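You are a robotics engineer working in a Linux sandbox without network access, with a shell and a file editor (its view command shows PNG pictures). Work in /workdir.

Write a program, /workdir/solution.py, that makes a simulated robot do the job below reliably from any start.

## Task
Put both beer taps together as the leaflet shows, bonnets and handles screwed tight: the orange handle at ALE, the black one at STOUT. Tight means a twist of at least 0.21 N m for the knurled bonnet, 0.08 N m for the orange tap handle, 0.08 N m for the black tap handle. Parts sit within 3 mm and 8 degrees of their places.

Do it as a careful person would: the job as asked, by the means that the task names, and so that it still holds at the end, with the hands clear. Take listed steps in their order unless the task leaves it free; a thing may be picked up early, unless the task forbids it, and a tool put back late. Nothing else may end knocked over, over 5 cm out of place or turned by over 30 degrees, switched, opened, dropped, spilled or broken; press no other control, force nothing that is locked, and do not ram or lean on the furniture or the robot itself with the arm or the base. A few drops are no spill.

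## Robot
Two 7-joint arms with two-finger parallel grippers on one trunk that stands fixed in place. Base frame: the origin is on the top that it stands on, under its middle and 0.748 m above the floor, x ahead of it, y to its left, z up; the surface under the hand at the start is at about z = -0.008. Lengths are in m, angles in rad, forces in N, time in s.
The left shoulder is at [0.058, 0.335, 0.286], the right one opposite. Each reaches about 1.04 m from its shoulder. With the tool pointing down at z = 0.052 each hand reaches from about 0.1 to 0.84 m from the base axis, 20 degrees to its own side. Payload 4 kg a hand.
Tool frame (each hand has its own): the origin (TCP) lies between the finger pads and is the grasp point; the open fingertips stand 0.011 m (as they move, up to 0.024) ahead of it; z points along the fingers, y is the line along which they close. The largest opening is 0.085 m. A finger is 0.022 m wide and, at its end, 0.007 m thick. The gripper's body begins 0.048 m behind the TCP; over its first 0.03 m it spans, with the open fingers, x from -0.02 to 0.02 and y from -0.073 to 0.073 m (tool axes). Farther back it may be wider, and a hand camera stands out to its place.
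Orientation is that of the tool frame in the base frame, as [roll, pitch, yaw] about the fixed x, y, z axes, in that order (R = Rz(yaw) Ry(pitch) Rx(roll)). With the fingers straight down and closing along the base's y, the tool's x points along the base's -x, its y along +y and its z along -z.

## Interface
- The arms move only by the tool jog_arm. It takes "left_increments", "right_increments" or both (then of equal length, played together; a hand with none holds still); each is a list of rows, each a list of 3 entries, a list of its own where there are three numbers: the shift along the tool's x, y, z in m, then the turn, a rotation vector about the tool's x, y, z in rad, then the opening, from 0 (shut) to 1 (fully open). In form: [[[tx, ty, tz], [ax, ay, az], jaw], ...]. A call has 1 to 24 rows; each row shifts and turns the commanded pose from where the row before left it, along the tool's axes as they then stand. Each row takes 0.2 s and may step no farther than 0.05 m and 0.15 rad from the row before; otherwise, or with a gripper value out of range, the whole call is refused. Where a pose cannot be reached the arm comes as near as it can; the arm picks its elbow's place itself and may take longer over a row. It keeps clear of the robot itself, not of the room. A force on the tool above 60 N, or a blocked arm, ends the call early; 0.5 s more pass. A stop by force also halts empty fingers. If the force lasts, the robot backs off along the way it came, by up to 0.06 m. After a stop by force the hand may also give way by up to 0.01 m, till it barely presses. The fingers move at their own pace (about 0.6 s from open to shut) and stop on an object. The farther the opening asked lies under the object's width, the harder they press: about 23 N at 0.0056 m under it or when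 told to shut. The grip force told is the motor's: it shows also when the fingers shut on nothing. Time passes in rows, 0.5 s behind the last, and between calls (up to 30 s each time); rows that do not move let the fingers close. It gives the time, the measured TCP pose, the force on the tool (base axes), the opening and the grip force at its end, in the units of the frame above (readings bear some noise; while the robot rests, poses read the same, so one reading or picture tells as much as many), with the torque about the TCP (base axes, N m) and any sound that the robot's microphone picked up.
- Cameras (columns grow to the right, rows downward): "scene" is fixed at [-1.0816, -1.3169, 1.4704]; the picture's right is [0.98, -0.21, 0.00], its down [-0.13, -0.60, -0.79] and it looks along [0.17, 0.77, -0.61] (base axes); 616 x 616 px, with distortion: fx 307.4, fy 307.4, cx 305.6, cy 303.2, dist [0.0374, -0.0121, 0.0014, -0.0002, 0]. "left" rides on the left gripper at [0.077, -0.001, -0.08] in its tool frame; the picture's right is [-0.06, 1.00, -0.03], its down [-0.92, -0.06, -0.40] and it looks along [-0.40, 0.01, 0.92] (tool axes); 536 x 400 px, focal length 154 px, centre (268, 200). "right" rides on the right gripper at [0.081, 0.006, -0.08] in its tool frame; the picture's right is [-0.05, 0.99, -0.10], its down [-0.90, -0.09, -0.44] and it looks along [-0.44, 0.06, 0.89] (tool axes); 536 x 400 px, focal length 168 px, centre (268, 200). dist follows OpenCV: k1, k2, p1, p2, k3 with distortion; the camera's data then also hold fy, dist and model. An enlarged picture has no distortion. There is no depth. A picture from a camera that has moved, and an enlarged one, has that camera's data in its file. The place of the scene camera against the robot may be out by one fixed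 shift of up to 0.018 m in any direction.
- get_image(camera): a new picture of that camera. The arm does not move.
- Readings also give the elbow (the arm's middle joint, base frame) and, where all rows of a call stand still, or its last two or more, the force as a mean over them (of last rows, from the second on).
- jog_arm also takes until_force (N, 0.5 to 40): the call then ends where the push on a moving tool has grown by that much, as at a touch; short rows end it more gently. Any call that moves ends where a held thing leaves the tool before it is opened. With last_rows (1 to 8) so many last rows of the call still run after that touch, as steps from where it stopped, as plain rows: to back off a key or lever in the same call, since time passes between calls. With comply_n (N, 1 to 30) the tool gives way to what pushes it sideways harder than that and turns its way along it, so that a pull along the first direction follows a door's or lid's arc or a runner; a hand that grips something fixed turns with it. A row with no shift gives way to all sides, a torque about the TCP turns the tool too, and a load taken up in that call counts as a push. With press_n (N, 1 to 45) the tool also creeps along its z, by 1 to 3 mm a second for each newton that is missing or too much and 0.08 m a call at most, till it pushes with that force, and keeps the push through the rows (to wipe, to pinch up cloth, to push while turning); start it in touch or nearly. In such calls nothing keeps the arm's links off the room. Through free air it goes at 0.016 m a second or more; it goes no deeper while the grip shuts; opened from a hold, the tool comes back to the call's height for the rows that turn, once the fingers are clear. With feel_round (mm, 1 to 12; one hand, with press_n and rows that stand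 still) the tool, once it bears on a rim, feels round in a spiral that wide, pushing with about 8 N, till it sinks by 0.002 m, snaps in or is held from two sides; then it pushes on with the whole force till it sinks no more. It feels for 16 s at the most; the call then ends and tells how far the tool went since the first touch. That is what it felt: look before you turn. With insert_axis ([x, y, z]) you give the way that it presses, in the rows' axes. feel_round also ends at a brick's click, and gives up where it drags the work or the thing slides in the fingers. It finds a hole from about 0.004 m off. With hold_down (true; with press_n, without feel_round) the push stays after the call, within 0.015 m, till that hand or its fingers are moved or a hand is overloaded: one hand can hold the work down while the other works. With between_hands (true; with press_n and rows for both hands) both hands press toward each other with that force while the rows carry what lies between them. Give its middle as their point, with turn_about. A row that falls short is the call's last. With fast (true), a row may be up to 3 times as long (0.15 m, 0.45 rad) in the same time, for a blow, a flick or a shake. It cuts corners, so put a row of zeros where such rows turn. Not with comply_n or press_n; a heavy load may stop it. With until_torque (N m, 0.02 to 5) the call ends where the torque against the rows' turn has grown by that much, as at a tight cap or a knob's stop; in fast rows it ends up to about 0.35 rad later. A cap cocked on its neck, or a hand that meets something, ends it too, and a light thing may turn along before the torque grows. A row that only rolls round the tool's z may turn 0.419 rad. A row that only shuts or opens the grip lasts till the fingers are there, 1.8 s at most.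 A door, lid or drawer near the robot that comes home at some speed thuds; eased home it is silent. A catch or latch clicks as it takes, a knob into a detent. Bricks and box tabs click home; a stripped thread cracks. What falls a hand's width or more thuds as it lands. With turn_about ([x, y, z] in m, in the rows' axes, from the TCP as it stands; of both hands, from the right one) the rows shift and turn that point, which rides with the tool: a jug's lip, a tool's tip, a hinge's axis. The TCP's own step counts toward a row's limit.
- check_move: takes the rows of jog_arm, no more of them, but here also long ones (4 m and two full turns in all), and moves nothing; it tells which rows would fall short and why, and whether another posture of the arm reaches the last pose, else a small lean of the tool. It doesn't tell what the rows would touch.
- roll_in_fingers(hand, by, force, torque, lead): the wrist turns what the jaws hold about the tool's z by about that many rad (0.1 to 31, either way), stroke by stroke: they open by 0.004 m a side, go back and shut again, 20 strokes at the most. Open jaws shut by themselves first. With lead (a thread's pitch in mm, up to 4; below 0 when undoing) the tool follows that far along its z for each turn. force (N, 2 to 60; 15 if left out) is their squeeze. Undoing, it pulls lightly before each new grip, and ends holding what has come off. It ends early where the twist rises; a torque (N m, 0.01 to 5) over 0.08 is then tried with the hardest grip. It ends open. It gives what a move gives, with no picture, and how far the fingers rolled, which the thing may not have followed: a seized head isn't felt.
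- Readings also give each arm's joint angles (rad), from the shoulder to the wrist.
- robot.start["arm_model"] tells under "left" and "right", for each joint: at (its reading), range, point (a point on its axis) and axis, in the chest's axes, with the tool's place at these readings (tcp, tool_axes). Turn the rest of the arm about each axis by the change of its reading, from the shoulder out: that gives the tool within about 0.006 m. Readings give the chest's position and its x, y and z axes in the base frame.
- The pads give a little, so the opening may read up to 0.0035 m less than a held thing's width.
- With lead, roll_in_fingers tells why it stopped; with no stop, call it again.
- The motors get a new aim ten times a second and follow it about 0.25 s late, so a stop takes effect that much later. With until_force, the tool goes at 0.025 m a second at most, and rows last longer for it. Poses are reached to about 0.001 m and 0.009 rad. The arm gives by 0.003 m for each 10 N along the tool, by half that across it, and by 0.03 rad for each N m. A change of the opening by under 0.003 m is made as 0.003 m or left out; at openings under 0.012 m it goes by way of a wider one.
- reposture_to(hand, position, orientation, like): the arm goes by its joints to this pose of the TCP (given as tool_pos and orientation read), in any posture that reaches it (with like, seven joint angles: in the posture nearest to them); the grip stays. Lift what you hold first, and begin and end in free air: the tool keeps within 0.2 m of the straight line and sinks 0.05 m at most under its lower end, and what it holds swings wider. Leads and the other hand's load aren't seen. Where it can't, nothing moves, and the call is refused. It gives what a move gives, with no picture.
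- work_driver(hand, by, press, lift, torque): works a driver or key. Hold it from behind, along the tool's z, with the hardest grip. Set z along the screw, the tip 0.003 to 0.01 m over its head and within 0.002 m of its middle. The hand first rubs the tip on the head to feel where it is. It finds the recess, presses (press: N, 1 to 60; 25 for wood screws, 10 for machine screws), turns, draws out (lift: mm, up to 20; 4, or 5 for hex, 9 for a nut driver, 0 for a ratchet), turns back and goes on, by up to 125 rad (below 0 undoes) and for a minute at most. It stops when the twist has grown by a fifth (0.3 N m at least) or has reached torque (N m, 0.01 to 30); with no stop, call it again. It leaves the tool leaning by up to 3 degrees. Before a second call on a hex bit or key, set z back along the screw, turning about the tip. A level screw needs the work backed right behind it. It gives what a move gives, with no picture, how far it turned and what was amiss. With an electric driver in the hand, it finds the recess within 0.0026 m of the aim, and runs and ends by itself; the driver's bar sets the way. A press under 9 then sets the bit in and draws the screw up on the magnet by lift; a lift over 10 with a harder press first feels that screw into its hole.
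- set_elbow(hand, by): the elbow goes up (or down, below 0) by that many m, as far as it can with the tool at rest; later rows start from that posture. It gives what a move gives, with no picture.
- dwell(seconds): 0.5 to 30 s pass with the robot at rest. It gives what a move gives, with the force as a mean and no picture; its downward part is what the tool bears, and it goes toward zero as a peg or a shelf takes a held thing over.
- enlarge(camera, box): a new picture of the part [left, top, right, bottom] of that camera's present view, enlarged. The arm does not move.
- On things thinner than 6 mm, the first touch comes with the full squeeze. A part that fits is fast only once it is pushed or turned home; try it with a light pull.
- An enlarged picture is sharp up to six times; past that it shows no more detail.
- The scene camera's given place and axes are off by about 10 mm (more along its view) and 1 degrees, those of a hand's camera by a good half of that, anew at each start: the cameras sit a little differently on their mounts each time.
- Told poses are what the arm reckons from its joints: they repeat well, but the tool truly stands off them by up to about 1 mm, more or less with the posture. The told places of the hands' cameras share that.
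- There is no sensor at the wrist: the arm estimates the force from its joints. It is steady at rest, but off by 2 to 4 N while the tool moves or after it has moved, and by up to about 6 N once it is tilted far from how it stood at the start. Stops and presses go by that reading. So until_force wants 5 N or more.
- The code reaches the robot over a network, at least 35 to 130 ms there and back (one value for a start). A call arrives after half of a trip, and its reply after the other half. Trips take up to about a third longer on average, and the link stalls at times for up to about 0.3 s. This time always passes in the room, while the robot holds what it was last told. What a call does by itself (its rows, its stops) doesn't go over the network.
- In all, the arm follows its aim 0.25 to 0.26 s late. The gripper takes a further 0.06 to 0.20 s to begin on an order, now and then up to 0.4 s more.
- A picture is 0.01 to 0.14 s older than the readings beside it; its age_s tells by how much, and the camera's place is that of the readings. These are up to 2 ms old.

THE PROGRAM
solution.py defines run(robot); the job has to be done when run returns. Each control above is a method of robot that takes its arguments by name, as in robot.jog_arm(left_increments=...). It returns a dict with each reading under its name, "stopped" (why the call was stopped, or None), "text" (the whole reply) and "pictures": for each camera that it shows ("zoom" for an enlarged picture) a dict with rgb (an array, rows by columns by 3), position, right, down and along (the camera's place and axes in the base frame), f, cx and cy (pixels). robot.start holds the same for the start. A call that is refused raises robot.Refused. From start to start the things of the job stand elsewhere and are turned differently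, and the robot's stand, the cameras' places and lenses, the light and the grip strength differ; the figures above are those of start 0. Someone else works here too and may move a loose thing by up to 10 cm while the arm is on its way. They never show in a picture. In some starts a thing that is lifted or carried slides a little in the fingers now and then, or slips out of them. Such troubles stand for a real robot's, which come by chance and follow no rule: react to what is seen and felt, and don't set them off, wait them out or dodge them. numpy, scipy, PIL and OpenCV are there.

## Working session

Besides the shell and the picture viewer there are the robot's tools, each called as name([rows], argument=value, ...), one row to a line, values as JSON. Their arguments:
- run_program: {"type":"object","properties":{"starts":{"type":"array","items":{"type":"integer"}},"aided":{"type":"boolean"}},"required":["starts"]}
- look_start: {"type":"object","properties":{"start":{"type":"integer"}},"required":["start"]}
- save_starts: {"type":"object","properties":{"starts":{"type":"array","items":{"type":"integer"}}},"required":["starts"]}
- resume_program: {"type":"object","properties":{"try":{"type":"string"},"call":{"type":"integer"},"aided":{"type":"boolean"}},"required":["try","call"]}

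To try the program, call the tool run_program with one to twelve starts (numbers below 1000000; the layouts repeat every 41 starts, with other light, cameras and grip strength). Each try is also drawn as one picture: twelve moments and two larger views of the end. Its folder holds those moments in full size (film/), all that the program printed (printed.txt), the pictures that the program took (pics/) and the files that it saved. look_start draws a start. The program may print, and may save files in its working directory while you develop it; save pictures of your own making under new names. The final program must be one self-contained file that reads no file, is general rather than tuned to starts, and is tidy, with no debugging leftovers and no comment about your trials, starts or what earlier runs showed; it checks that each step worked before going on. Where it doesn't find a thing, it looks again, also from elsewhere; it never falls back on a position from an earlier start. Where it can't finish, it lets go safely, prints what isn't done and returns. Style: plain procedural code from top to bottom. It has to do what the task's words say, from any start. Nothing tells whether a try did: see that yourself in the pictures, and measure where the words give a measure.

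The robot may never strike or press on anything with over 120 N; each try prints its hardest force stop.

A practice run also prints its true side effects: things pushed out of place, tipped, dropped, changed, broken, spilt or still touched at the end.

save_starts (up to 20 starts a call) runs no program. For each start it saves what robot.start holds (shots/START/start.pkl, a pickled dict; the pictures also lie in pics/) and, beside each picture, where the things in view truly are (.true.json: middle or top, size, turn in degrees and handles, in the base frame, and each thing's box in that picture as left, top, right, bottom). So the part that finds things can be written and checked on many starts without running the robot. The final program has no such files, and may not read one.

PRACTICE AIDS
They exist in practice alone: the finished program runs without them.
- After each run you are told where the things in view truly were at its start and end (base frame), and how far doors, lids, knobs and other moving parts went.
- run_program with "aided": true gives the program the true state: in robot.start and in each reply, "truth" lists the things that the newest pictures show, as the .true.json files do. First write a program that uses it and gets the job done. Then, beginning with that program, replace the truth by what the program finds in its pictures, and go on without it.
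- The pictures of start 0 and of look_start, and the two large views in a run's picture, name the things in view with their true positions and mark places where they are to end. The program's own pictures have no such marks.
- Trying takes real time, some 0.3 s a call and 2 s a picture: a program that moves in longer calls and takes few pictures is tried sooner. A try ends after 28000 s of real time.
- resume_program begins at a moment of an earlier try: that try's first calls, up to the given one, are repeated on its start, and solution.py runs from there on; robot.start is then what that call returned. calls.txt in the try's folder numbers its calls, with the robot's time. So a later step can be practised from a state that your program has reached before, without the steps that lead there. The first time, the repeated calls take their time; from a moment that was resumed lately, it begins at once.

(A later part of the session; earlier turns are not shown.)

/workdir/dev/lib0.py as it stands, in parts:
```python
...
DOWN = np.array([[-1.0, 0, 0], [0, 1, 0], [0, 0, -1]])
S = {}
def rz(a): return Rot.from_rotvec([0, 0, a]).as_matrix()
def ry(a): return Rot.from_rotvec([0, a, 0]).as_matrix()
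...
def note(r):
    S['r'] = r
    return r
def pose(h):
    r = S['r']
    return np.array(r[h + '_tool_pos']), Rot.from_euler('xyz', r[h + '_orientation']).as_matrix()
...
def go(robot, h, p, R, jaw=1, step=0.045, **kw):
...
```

View /workdir/runs/004_start0/film.png

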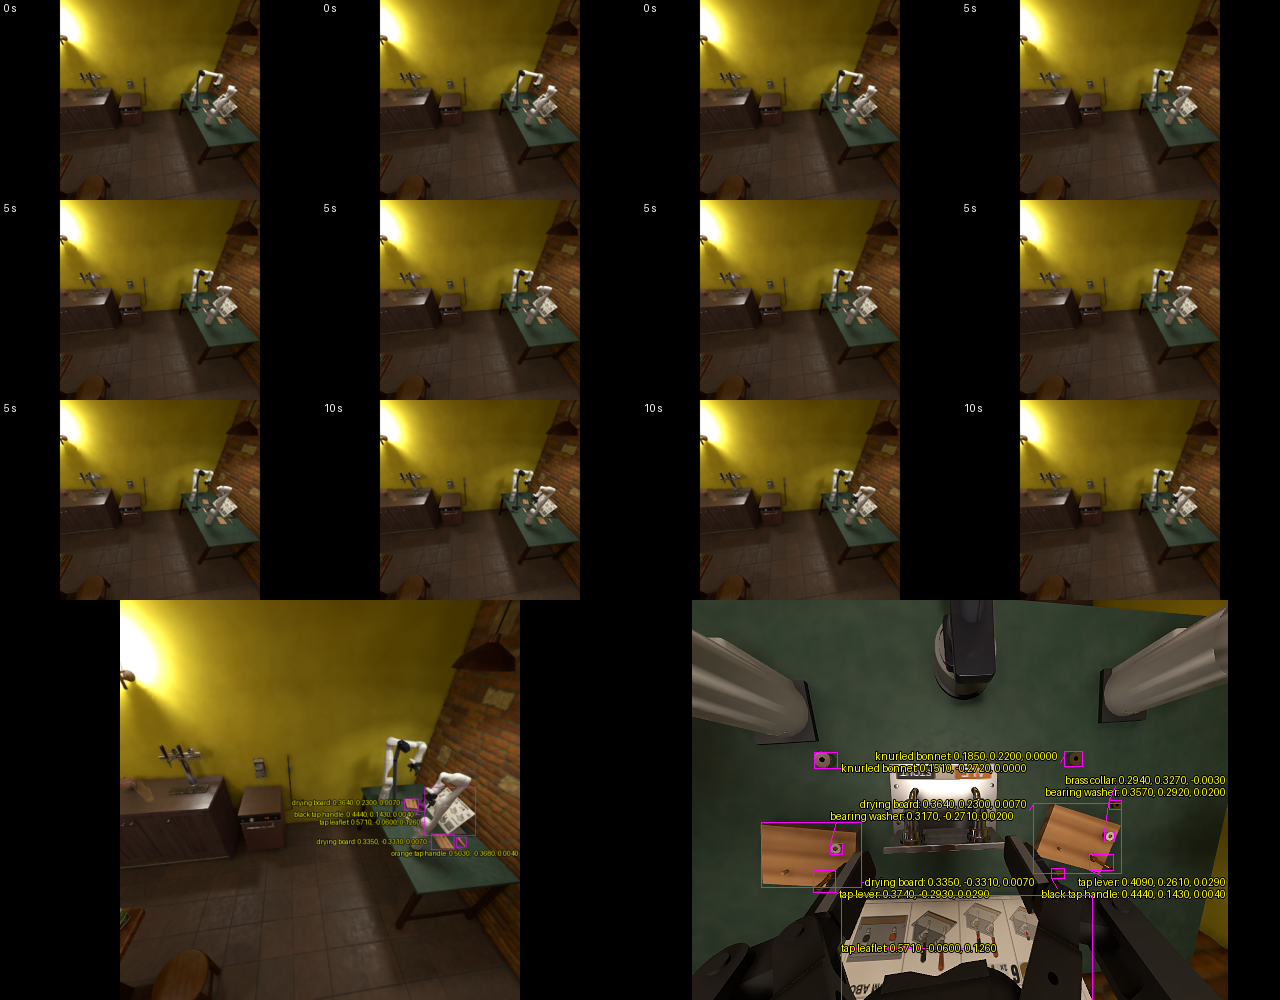

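```bash
cd /workdir && cat > dev/mos.py <<'E'
import sys,cv2,numpy as np
# usage: mos.py out cols scale flip files...
out,cols,sc,flip=sys.argv[1],int(sys.argv[2]),float(sys.argv[3]),int(sys.argv[4])
ims=[]
for f in sys.argv[5:]:
    im=cv2.imread(f)
    if flip: im=im[::-1,::-1]
    im=cv2.resize(im,(int(536*sc),int(400*sc)),interpolation=cv2.INTER_AREA if sc<1 else cv2.INTER_CUBIC)
    cv2.putText(im,f.split('/')[-1][:-4],(3,12),0,0.4,(0,255,255),1)
    ims.append(im)
while len(ims)%cols: ims.append(0*ims[0])
cv2.imwrite(out,np.vstack([np.hstack(ims[i:i+cols]) for i in range(0,len(ims),cols)]))
E
python3 - <<'E'
import cv2,json,numpy as np,glob
W=np.zeros((1600,2144,3),np.uint8)
for n in [7,9,10,11,12,13,14,15]:
    f=f'runs/004_start0/pics/{n:03d}_zoom'
    j=json.load(open(f+'.json'));im=cv2.imread(f+'.png')
    x=int(1072-j['cx']);y=int(800-j['cy'])
    W[y:y+400,x:x+536]=im
cv2.imwrite('v.png',W[200:920,350:1850][::-1,::-1])
E
python3 dev/mos.py v2.png 2 1.3 1 runs/004_start0/pics/{004_zoom,006_right,017_right,018_zoom}.png
```

```text
(no output)
```

View /workdir/v.png

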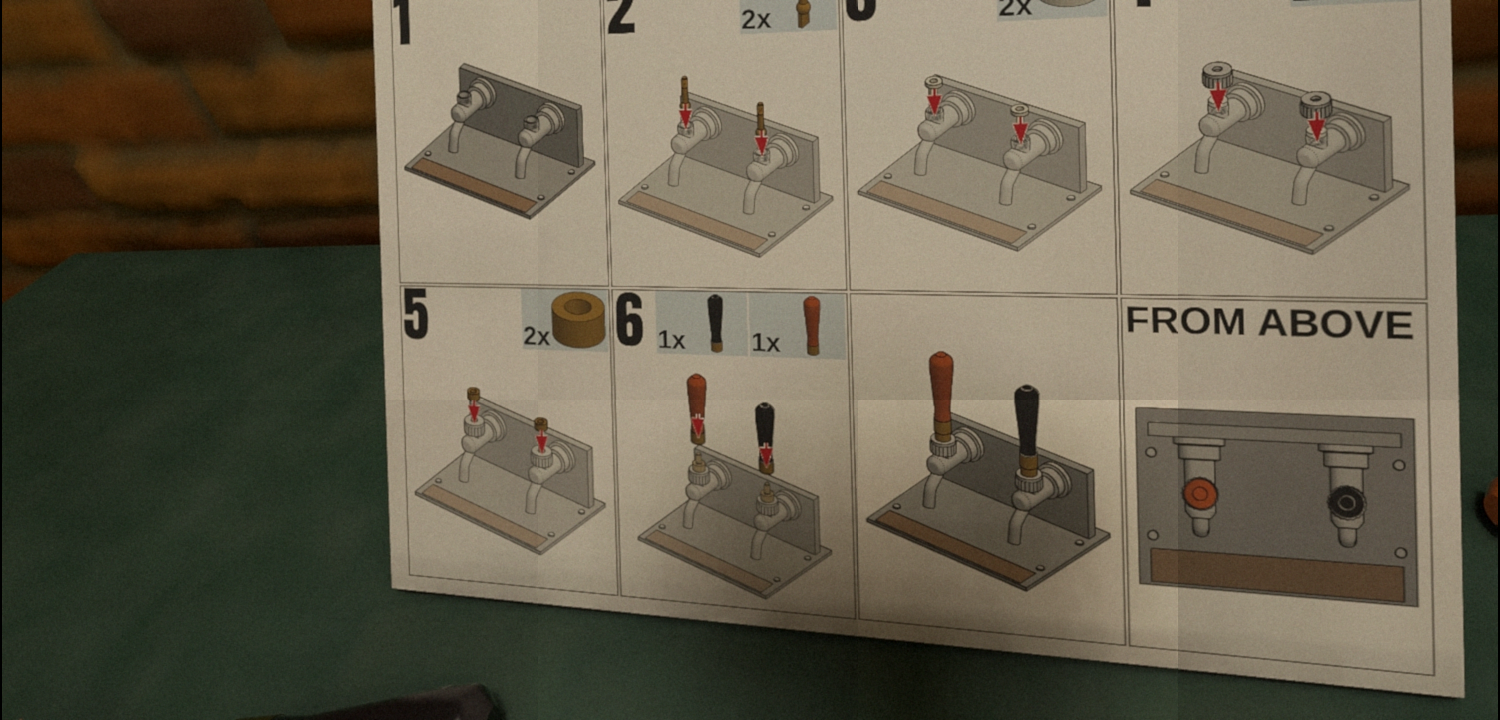

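View /workdir/v2.png

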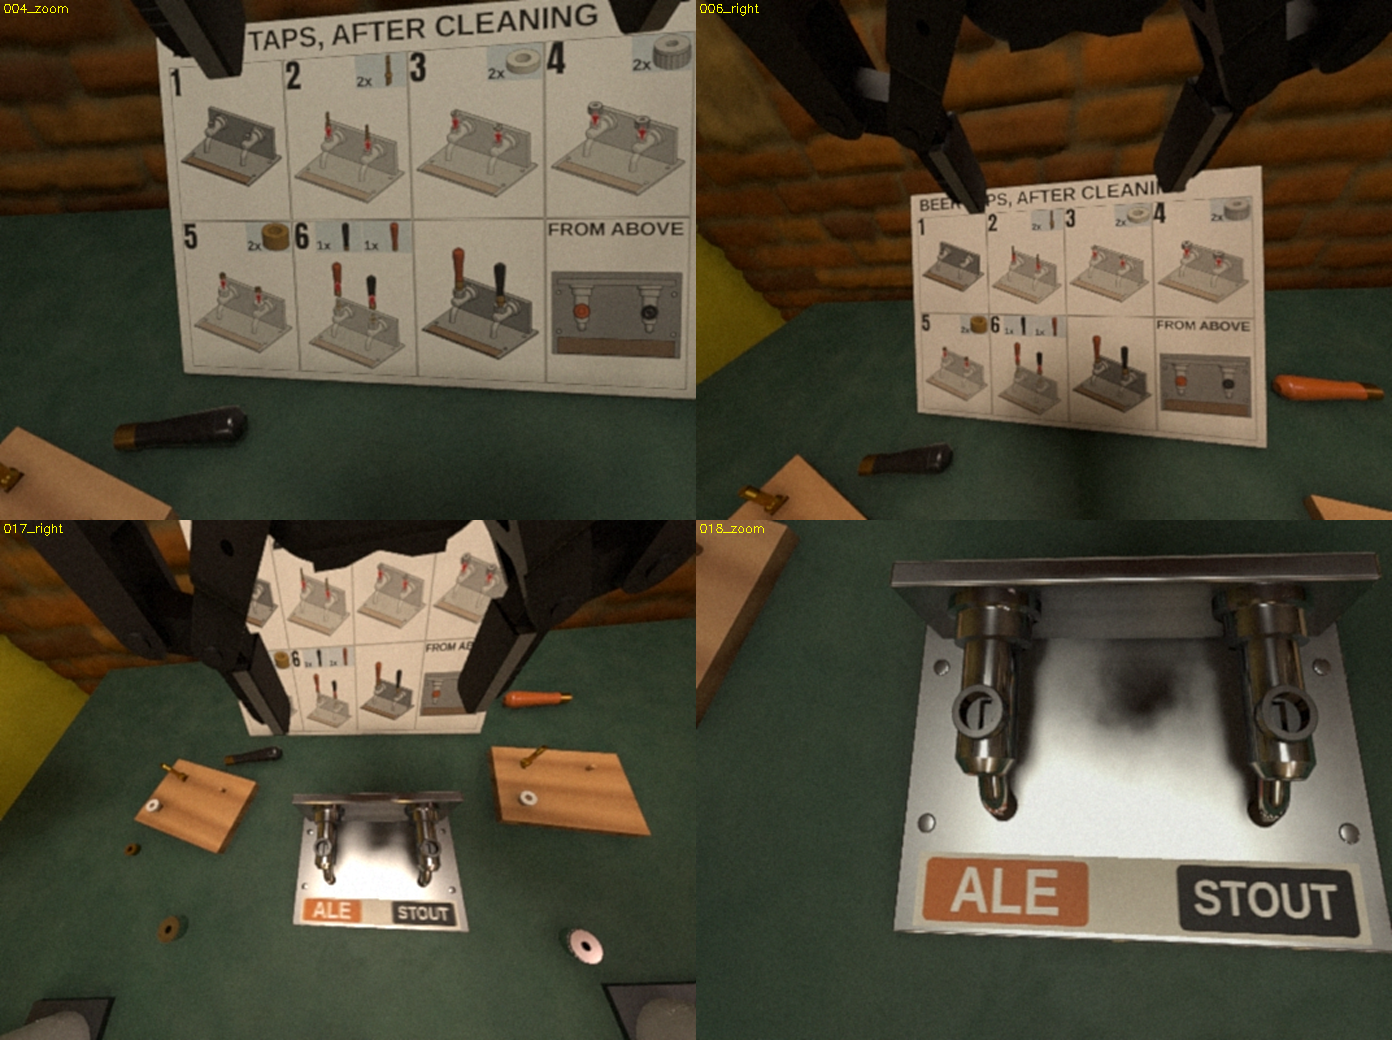

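```bash
cd /workdir && cat >> dev/lib0.py <<'E'
def mount(robot, h):
    r = robot.start; c = r['pictures'][h]
    p = np.array(r[h + '_tool_pos']); R = Rot.from_euler('xyz', r[h + '_orientation']).as_matrix()
    return R.T @ (c['position'] - p), R.T @ np.array([c['right'], c['down'], c['along']]).T, c['f']
def zoom(robot, h, X, k, tag=''):
    t, C, f = mount(robot, h)
    p, R = pose(h)
    q = (R @ C).T @ (np.array(X) - p - R @ t)
    u, v = 268 + f * q[0] / q[2], 200 + f * q[1] / q[2]
    w, hh = 268 / k, 200 / k
    u = np.clip(u, w, 536 - w); v = np.clip(v, hh, 400 - hh)
    r = robot.enlarge(camera=h, box=[int(round(a)) for a in (u - w, v - hh, u + w, v + hh)])
    S.setdefault('pics', []).append(dict(tag=tag, hand=h, p=p, R=R, **r['pictures']['zoom']))
    return r['pictures']['zoom']
def aim(robot, h, X, R, dist, jaw=1):
    "put X on the line from the camera along the tool's z"
    t, C, f = mount(robot, h)
    return go(robot, h, np.array(X) - R @ (t + np.array([-0.02, 0, dist])), R, jaw)
def dump():
    pickle.dump(S.get('pics'), open('pics.pkl', 'wb'))
E
cat > dev/t2.py <<'E'
def run(robot):
    note(robot.start)
    go(robot, 'left', [0.35, 0.35, 0.35], DOWN)
    h = 'right'
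    lever = [0.374, -0.293, 0.035]; washer = [0.317, -0.271, 0.02]
    go(robot, h, [0.35, -0.3, 0.25], DOWN)
    aim(robot, h, lever, DOWN, 0.16); zoom(robot, h, lever, 6); zoom(robot, h, washer, 6); zoom(robot, h, [0.335, -0.331, 0.01], 2)
    aim(robot, h, lever, ry(-0.9) @ DOWN, 0.17); zoom(robot, h, lever, 5); zoom(robot, h, washer, 6); zoom(robot, h, [0.503, -0.368, 0.004], 5)
    go(robot, h, [0.35, -0.3, 0.25], DOWN)
    aim(robot, h, lever, rz(-1.57) @ ry(-0.9) @ DOWN, 0.17); zoom(robot, h, lever, 5); zoom(robot, h, washer, 6)
    go(robot, h, [0.3, -0.25, 0.25], DOWN)
    b = [0.151, -0.272, 0.0]
    aim(robot, h, [0.2, -0.25, 0], DOWN, 0.16); zoom(robot, h, b, 6)
    go(robot, h, [0.3, -0.25, 0.25], DOWN)
    go(robot, h, [0.3, -0.12, 0.2], DOWN)
    robot.get_image(camera=h)
    n = [0.235, -0.125, 0.08]
    zoom(robot, h, n, 5)
    go(robot, h, [0.4, -0.06, 0.18], DOWN)
    zoom(robot, h, [0.344, -0.057, -0.003], 6)
    zoom(robot, h, [0.344, -0.057, -0.003], 2)
    go(robot, h, [0.3, -0.2, 0.25], DOWN)
    aim(robot, h, n, rz(1.57) @ ry(-0.9) @ DOWN, 0.2); zoom(robot, h, n, 6); zoom(robot, h, n, 2.5)
    dump()
E
cat dev/lib0.py dev/t2.py > solution.py
```

```text
(no output)
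```

run_program(starts=[0], aided=true)

```text
start 0: the program ran to its end; ended at 34 s after 28 calls; force stops 0; side effects: none; picture: runs/005_start0/film.png
truly, at the start (base frame, m): tap lever middle [0.409, 0.261, 0.029], turned 68.0 degrees; bearing washer middle [0.357, 0.292, 0.02], turned -117.0 degrees; brass collar middle [0.294, 0.327, -0.003], turned 1.0 degrees; tap lever middle [0.374, -0.293, 0.029], turned 78.0 degrees; bearing washer middle [0.317, -0.271, 0.02], turned -116.0 degrees; brass collar middle [0.344, -0.057, -0.003], turned -145.0 degrees; knurled bonnet middle [0.185, 0.22, 0.0], turned -23.0 degrees; orange tap handle middle [0.503, -0.368, 0.004], turned -4.0 degrees; black tap handle middle [0.444, 0.143, 0.004], turned -170.0 degrees; tap leaflet middle [0.571, -0.06, 0.126], turned -97.0 degrees; drying board middle [0.364, 0.23, 0.007], turned -112.0 degrees; drying board middle [0.335, -0.331, 0.007], turned -102.0 degrees
truly, at the end (base frame, m): tap lever middle [0.409, 0.261, 0.029], turned 68.0 degrees; bearing washer middle [0.357, 0.292, 0.02], turned -117.0 degrees; brass collar middle [0.294, 0.327, -0.003], turned 1.0 degrees; tap lever middle [0.374, -0.293, 0.029], turned 78.0 degrees; bearing washer middle [0.317, -0.271, 0.02], turned -116.0 degrees; brass collar middle [0.344, -0.057, -0.003], turned -145.0 degrees; knurled bonnet middle [0.185, 0.22, 0.0], turned -23.0 degrees; orange tap handle middle [0.503, -0.368, 0.004], turned -4.0 degrees; black tap handle middle [0.444, 0.143, 0.004], turned -170.0 degrees; drying board middle [0.335, -0.331, 0.007], turned -102.0 degrees; tap leaflet middle [0.571, -0.06, 0.126], turned -97.0 degrees; drying board middle [0.364, 0.23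, 0.007], turned -112.0 degrees
go left [0.35 0.35 0.35] err [-0.001   0.0001  0.0002] [ 0.002 -0.005  0.   ] [-1.463, 0.389, -1.838, 1.747, 0.375, 1.501, 2.721] 1.7
go right [ 0.35 -0.3   0.25] err [-0.0003 -0.0002  0.0001] [-0.002 -0.002  0.002] [-0.386, 0.051, -0.501, 2.012, 0.026, 1.084, 3.014] 3.5
go right [ 0.4347 -0.2995  0.1175] err [-0.0002  0.001  -0.0006] [-0.001  0.003  0.001] [-0.236, 0.475, -0.426, 2.004, 0.286, 0.724, 2.777] 4.9
go right [ 0.3393 -0.2995  0.1401] err [ 0.0517 -0.     -0.0121] [-0.001  0.49  -0.001] [0.293, 0.192, 0.182, 2.531, 0.749, 0.019, 2.274] 7.2
go right [ 0.35 -0.3   0.25] err [ 0.0008  0.0002 -0.0003] [ 0.    -0.002 -0.004] [-0.667, 0.075, -0.806, 2.005, 0.061, 1.082, 2.978] 10.8
go right [ 0.3675 -0.2583  0.1401] err [-0.0006 -0.0001  0.0003] [0.004 0.001 0.002] [0.684, 0.731, -0.161, 1.874, 0.663, 1.382, 0.302] 14.5
go right [ 0.3  -0.25  0.25] err [0.0007 0.0003 0.0003] [0.002 0.    0.002] [0.024, -0.054, -0.278, 2.105, -0.014, 1.087, 2.845] 18.5
go right [ 0.2607 -0.2565  0.0825] err [-0.0002 -0.0003 -0.0004] [0.002 0.003 0.002] [-0.07, 0.328, -0.508, 2.529, 0.459, 0.361, 2.29] 21.1
go right [ 0.3  -0.25  0.25] err [-0.0009 -0.0003  0.    ] [0.002 0.002 0.002] [-0.461, -0.058, -0.724, 2.098, -0.042, 1.089, 2.896] 22.8
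go right [ 0.3  -0.12  0.2 ] err [ 0.0004 -0.0002  0.0011] [-0.004 -0.005 -0.006] [0.014, 0.253, -0.836, 2.042, 0.234, 0.935, 2.173] 25.0
go right [ 0.4  -0.06  0.18] err [-0.0003 -0.0006 -0.0017] [ 0.007  0.007 -0.004] [0.187, 0.548, -0.723, 1.721, 0.412, 1.04, 2.093] 26.7
go right [ 0.3  -0.2   0.25] err [-0.0012  0.0011 -0.0005] [-0.004 -0.007  0.004] [-0.361, 0.005, -0.848, 2.054, 0.005, 1.075, 2.649] 29.4
go right [ 0.2414 -0.1832  0.2037] err [ 0.0185 -0.0047  0.0149] [0.216 0.212 0.449] [-1.384, 0.906, -2.066, 2.531, 0.698, 0.621, 3.051] 34.0
```

```bash
cd /workdir && ls runs/005_start0/pics/*zoom.png | wc -l; F=($(ls runs/005_start0/pics/*zoom.png)); python3 dev/mos.py v.png 3 1 1 ${F[@]:0:9};  python3 dev/mos.py v2.png 3 1 1 ${F[@]:9}
```

```text
14
```

View /workdir/v.png

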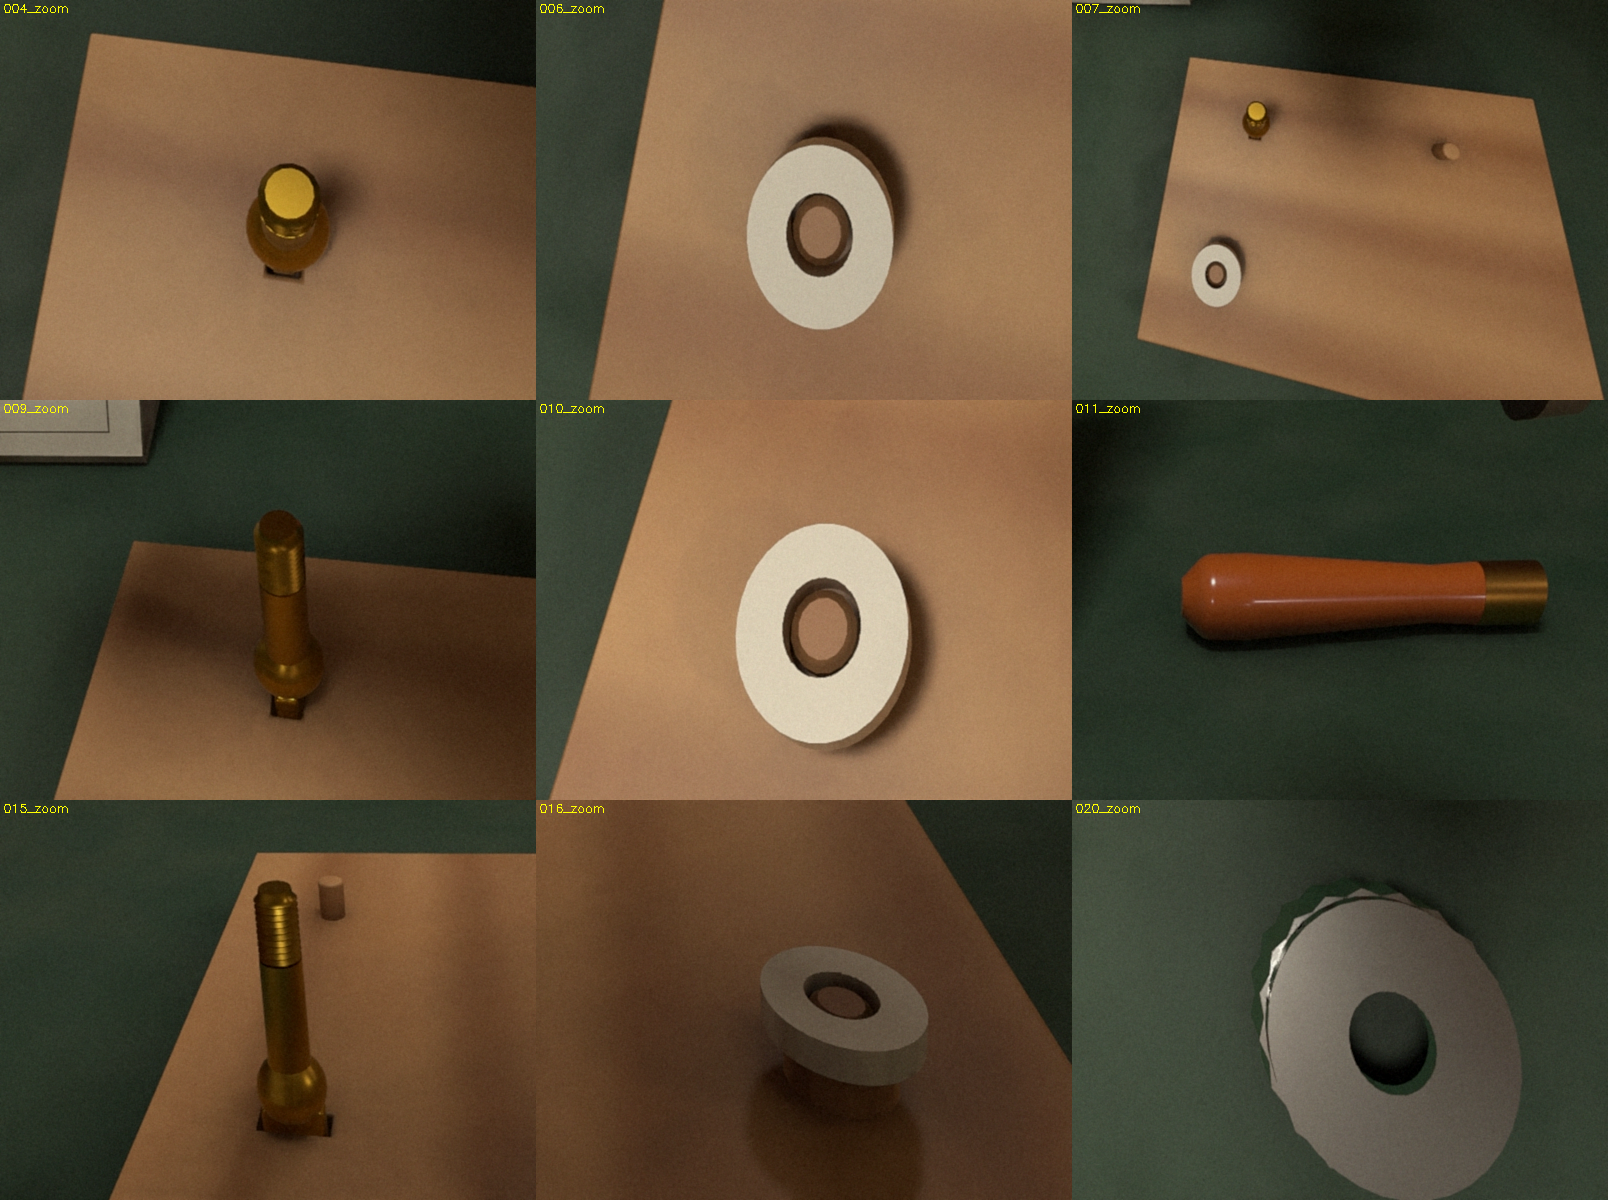

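View /workdir/v2.png

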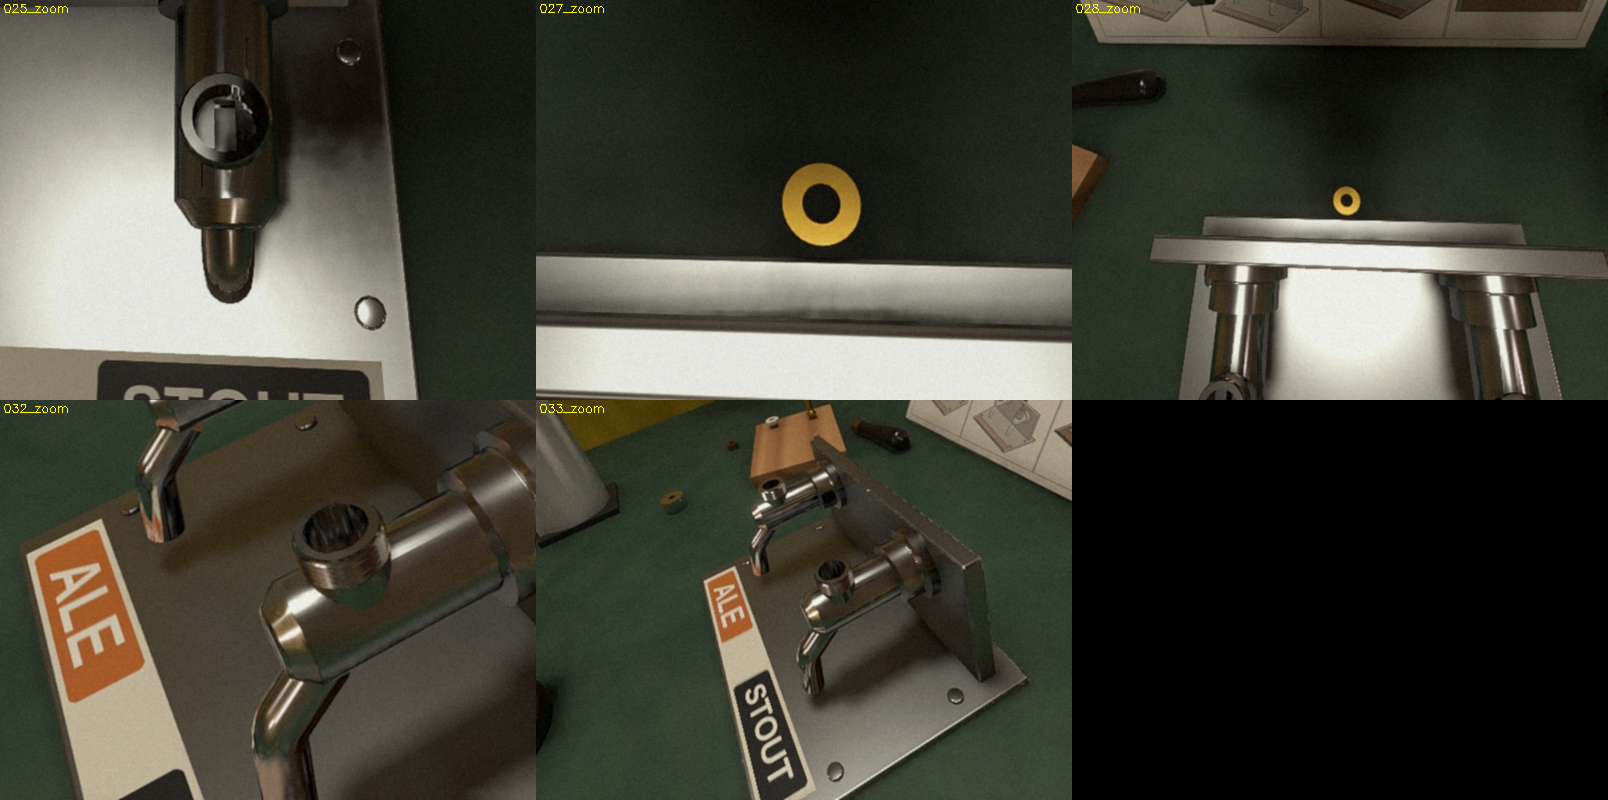

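```bash
cd /workdir && python3 - <<'E'
import pickle,cv2,numpy as np
ims=[]
for s in range(40):
    d=pickle.load(open(f'shots/{s}/start.pkl','rb'))
    h=min(['left','right'],key=lambda h:d[h+'_tool_pos'][0]-0.5*d[h+'_tool_pos'][2]+0.3*abs(d[h+'_tool_pos'][1]))
    im=d['pictures'][h]['rgb'][:260][::-1,::-1,::-1]
    im=cv2.resize(im,None,fx=0.68,fy=0.68,interpolation=cv2.INTER_AREA)
    cv2.putText(im,str(s),(3,14),0,0.5,(0,255,255),1)
    ims.append(im)
cv2.imwrite('v.png',np.vstack([np.hstack(ims[i:i+5]) for i in range(0,40,5)]))
E
```

```text
(no output)
```

View /workdir/v.png

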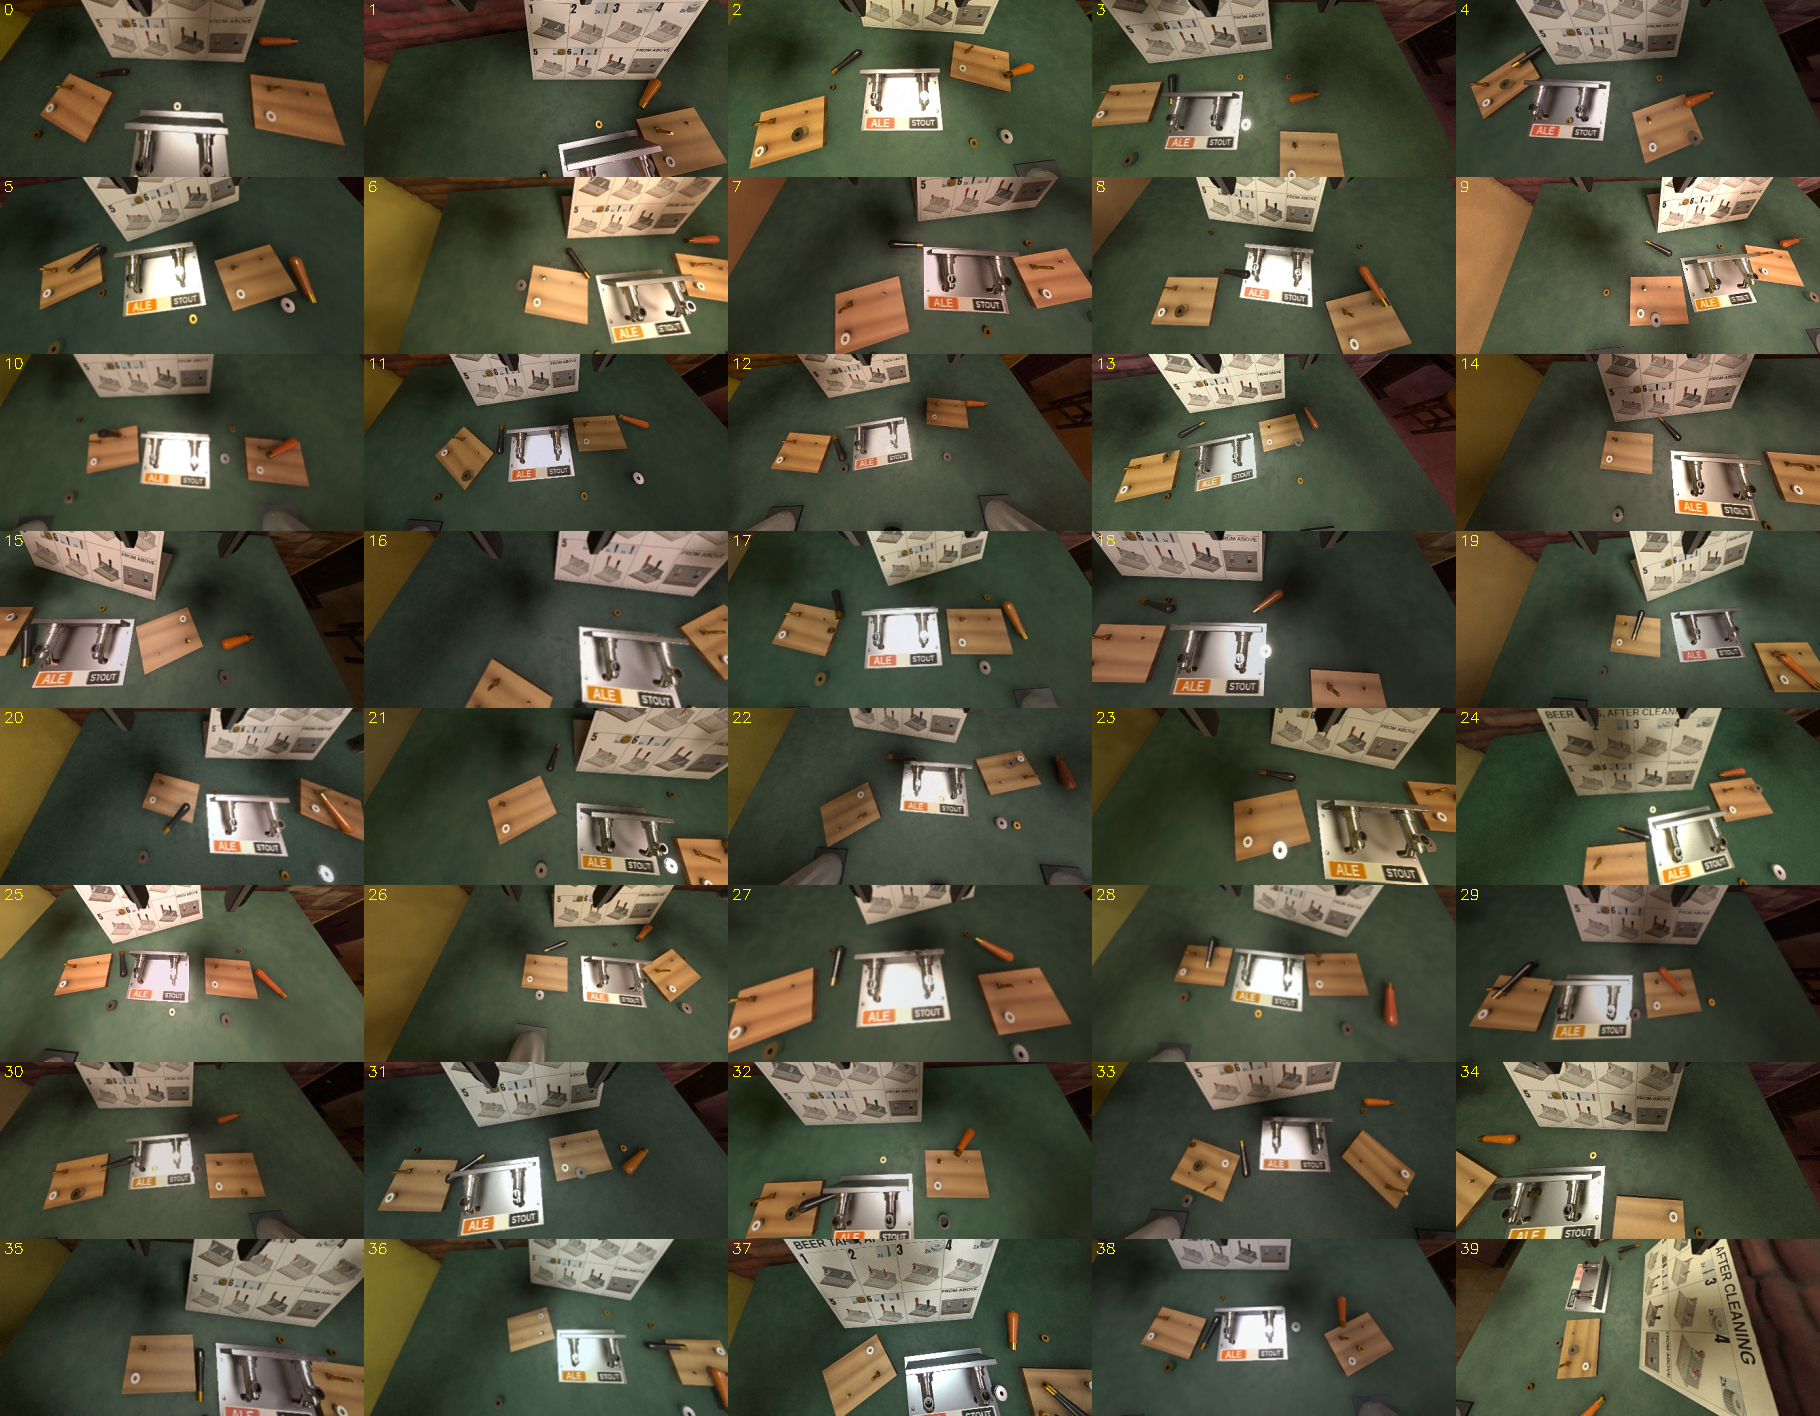

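```bash
cd /workdir && python3 - <<'E'
import json,pickle,numpy as np,collections
A=collections.defaultdict(list)
for s in range(40):
    d=pickle.load(open(f'shots/{s}/start.pkl','rb'))
    for t in json.load(open(f'shots/{s}/pics/000_left.true.json'))['things']:
        A[t['name']].append((s,t))
    o=[np.round(d[h+'_orientation'],1).tolist() for h in('left','right')]
    if any(abs(abs(x[2])-3.1)>0.1 or abs(x[1])>.1 for x in o): print(s,o,d['left_joint angles'],d['right_joint angles'])
for n,l in A.items():
    c=np.array([t['centre'] for s,t in l]);z=np.array([t['size'] for s,t in l])
    print(n,len(l),c.min(0),c.max(0),z.min(0),z.max(0))
    print('   tilt',[(s,t['tilt']) for s,t in l if t['tilt'] not in (0,87,88)])
    if n in('tap leaflet','drying board'): print('  yaw',sorted(int(t['yaw']) for s,t in l))
for s in (0,1,2,39):
    d=pickle.load(open(f'shots/{s}/start.pkl','rb'))
    print(d['chest position'],[d['arm_model'][h]['point'][0] for h in('left','right')])
from scipy.spatial.transform import Rotation as Rot
M=[]
for s in range(40):
    d=pickle.load(open(f'shots/{s}/start.pkl','rb'))
    for h in('left','right'):
        R=Rot.from_euler('xyz',d[h+'_orientation']).as_matrix();c=d['pictures'][h]
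        M.append(np.r_[R.T@(c['position']-d[h+'_tool_pos']),R.T@c['along'],R.T@c['right']])
M=np.array(M);np.set_printoptions(precision=3,suppress=True);print(M.min(0),M.max(0),M.mean(0),sep='\n')
E
```

```text
tap lever 77 [ 0.181 -0.386  0.025] [0.74  0.421 0.039] [0.013 0.013 0.055] [0.015 0.015 0.064]
   tilt [(19, 5), (29, 5)]
bearing washer 75 [ 0.159 -0.402  0.017] [0.423 0.412 0.03 ] [0.018 0.018 0.005] [0.021 0.021 0.005]
   tilt []
brass collar 77 [ 0.115 -0.437 -0.005] [0.647 0.338 0.024] [0.017 0.017 0.009] [0.019 0.019 0.011]
   tilt [(20, 20)]
knurled bonnet 72 [ 0.101 -0.355 -0.002] [0.397 0.339 0.027] [0.028 0.028 0.016] [0.032 0.032 0.018]
   tilt [(8, 180), (29, 13), (30, 13), (32, 180), (37, 13)]
orange tap handle 40 [ 0.129 -0.444  0.002] [0.503 0.202 0.028] [0.025 0.025 0.097] [0.029 0.029 0.112]
   tilt [(2, 102), (4, 75), (8, 105), (12, 78), (14, 100), (23, 86), (32, 101), (36, 85), (38, 100)]
black tap handle 40 [ 0.165 -0.328  0.002] [0.701 0.281 0.065] [0.025 0.025 0.097] [0.029 0.029 0.112]
   tilt [(4, 106), (6, 101), (8, 84), (17, 101), (20, 85), (29, 100), (30, 96), (31, 78), (32, 78), (34, 89), (36, 105)]
tap leaflet 40 [ 0.462 -0.282  0.114] [0.637 0.162 0.143] [0.389 0.178 0.246] [0.455 0.209 0.287]
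   tilt []
  yaw [-178, -109, -107, -106, -101, -101, -100, -100, -99, -97, -95, -95, -94, -94, -94, -93, -93, -92, -92, -90, -89, -89, -88, -88, -87, -85, -84, -84, -82, -82, -81, -79, -79, -79, -77, -77, -73, -72, -69, -67]
drying board 76 [ 0.183 -0.357  0.004] [0.402 0.37  0.016] [0.157 0.111 0.028] [0.182 0.128 0.032]
   tilt []
  yaw [-121, -117, -117, -115, -112, -110, -108, -105, -104, -102, -100, -100, -99, -98, -98, -97, -95, -95, -94, -94, -94, -94, -94, -93, -93, -93, -92, -92, -92, -91, -91, -90, -90, -89, -89, -88, -88, -88, -88, -87, -86, -85, -85, -85, -84, -84, -83, -83, -82, -82, -81, -80, -79, -79, -78, -78, -77, -71, -70, -69, -68, -60, -57, -42, 9, 45, 75, 84, 86, 86, 95, 102, 103, 115, 120, 120]
[0.0002, 0.0002, 0.2858] [[0.06, 0.33, -0.1283], [0.06, -0.33, -0.1283]]
[0.0, 0.0001, 0.2858] [[0.06, 0.33, -0.1283], [0.06, -0.33, -0.1283]]
[0.0001, -0.0003, 0.2856] [[0.06, 0.33, -0.1283], [0.06, -0.33, -0.1283]]
[-0.0002, 0.0, 0.2859] [[0.06, 0.33, -0.1283], [0.06, -0.33, -0.1283]]
[ 0.073 -0.008 -0.078 -0.507 -0.066  0.86  -0.116  0.992 -0.097]
[ 0.086  0.007 -0.07  -0.354  0.073  0.935  0.113  1.     0.105]
[ 0.08  -0.    -0.075 -0.435  0.003  0.898 -0.002  0.997 -0.004]
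```

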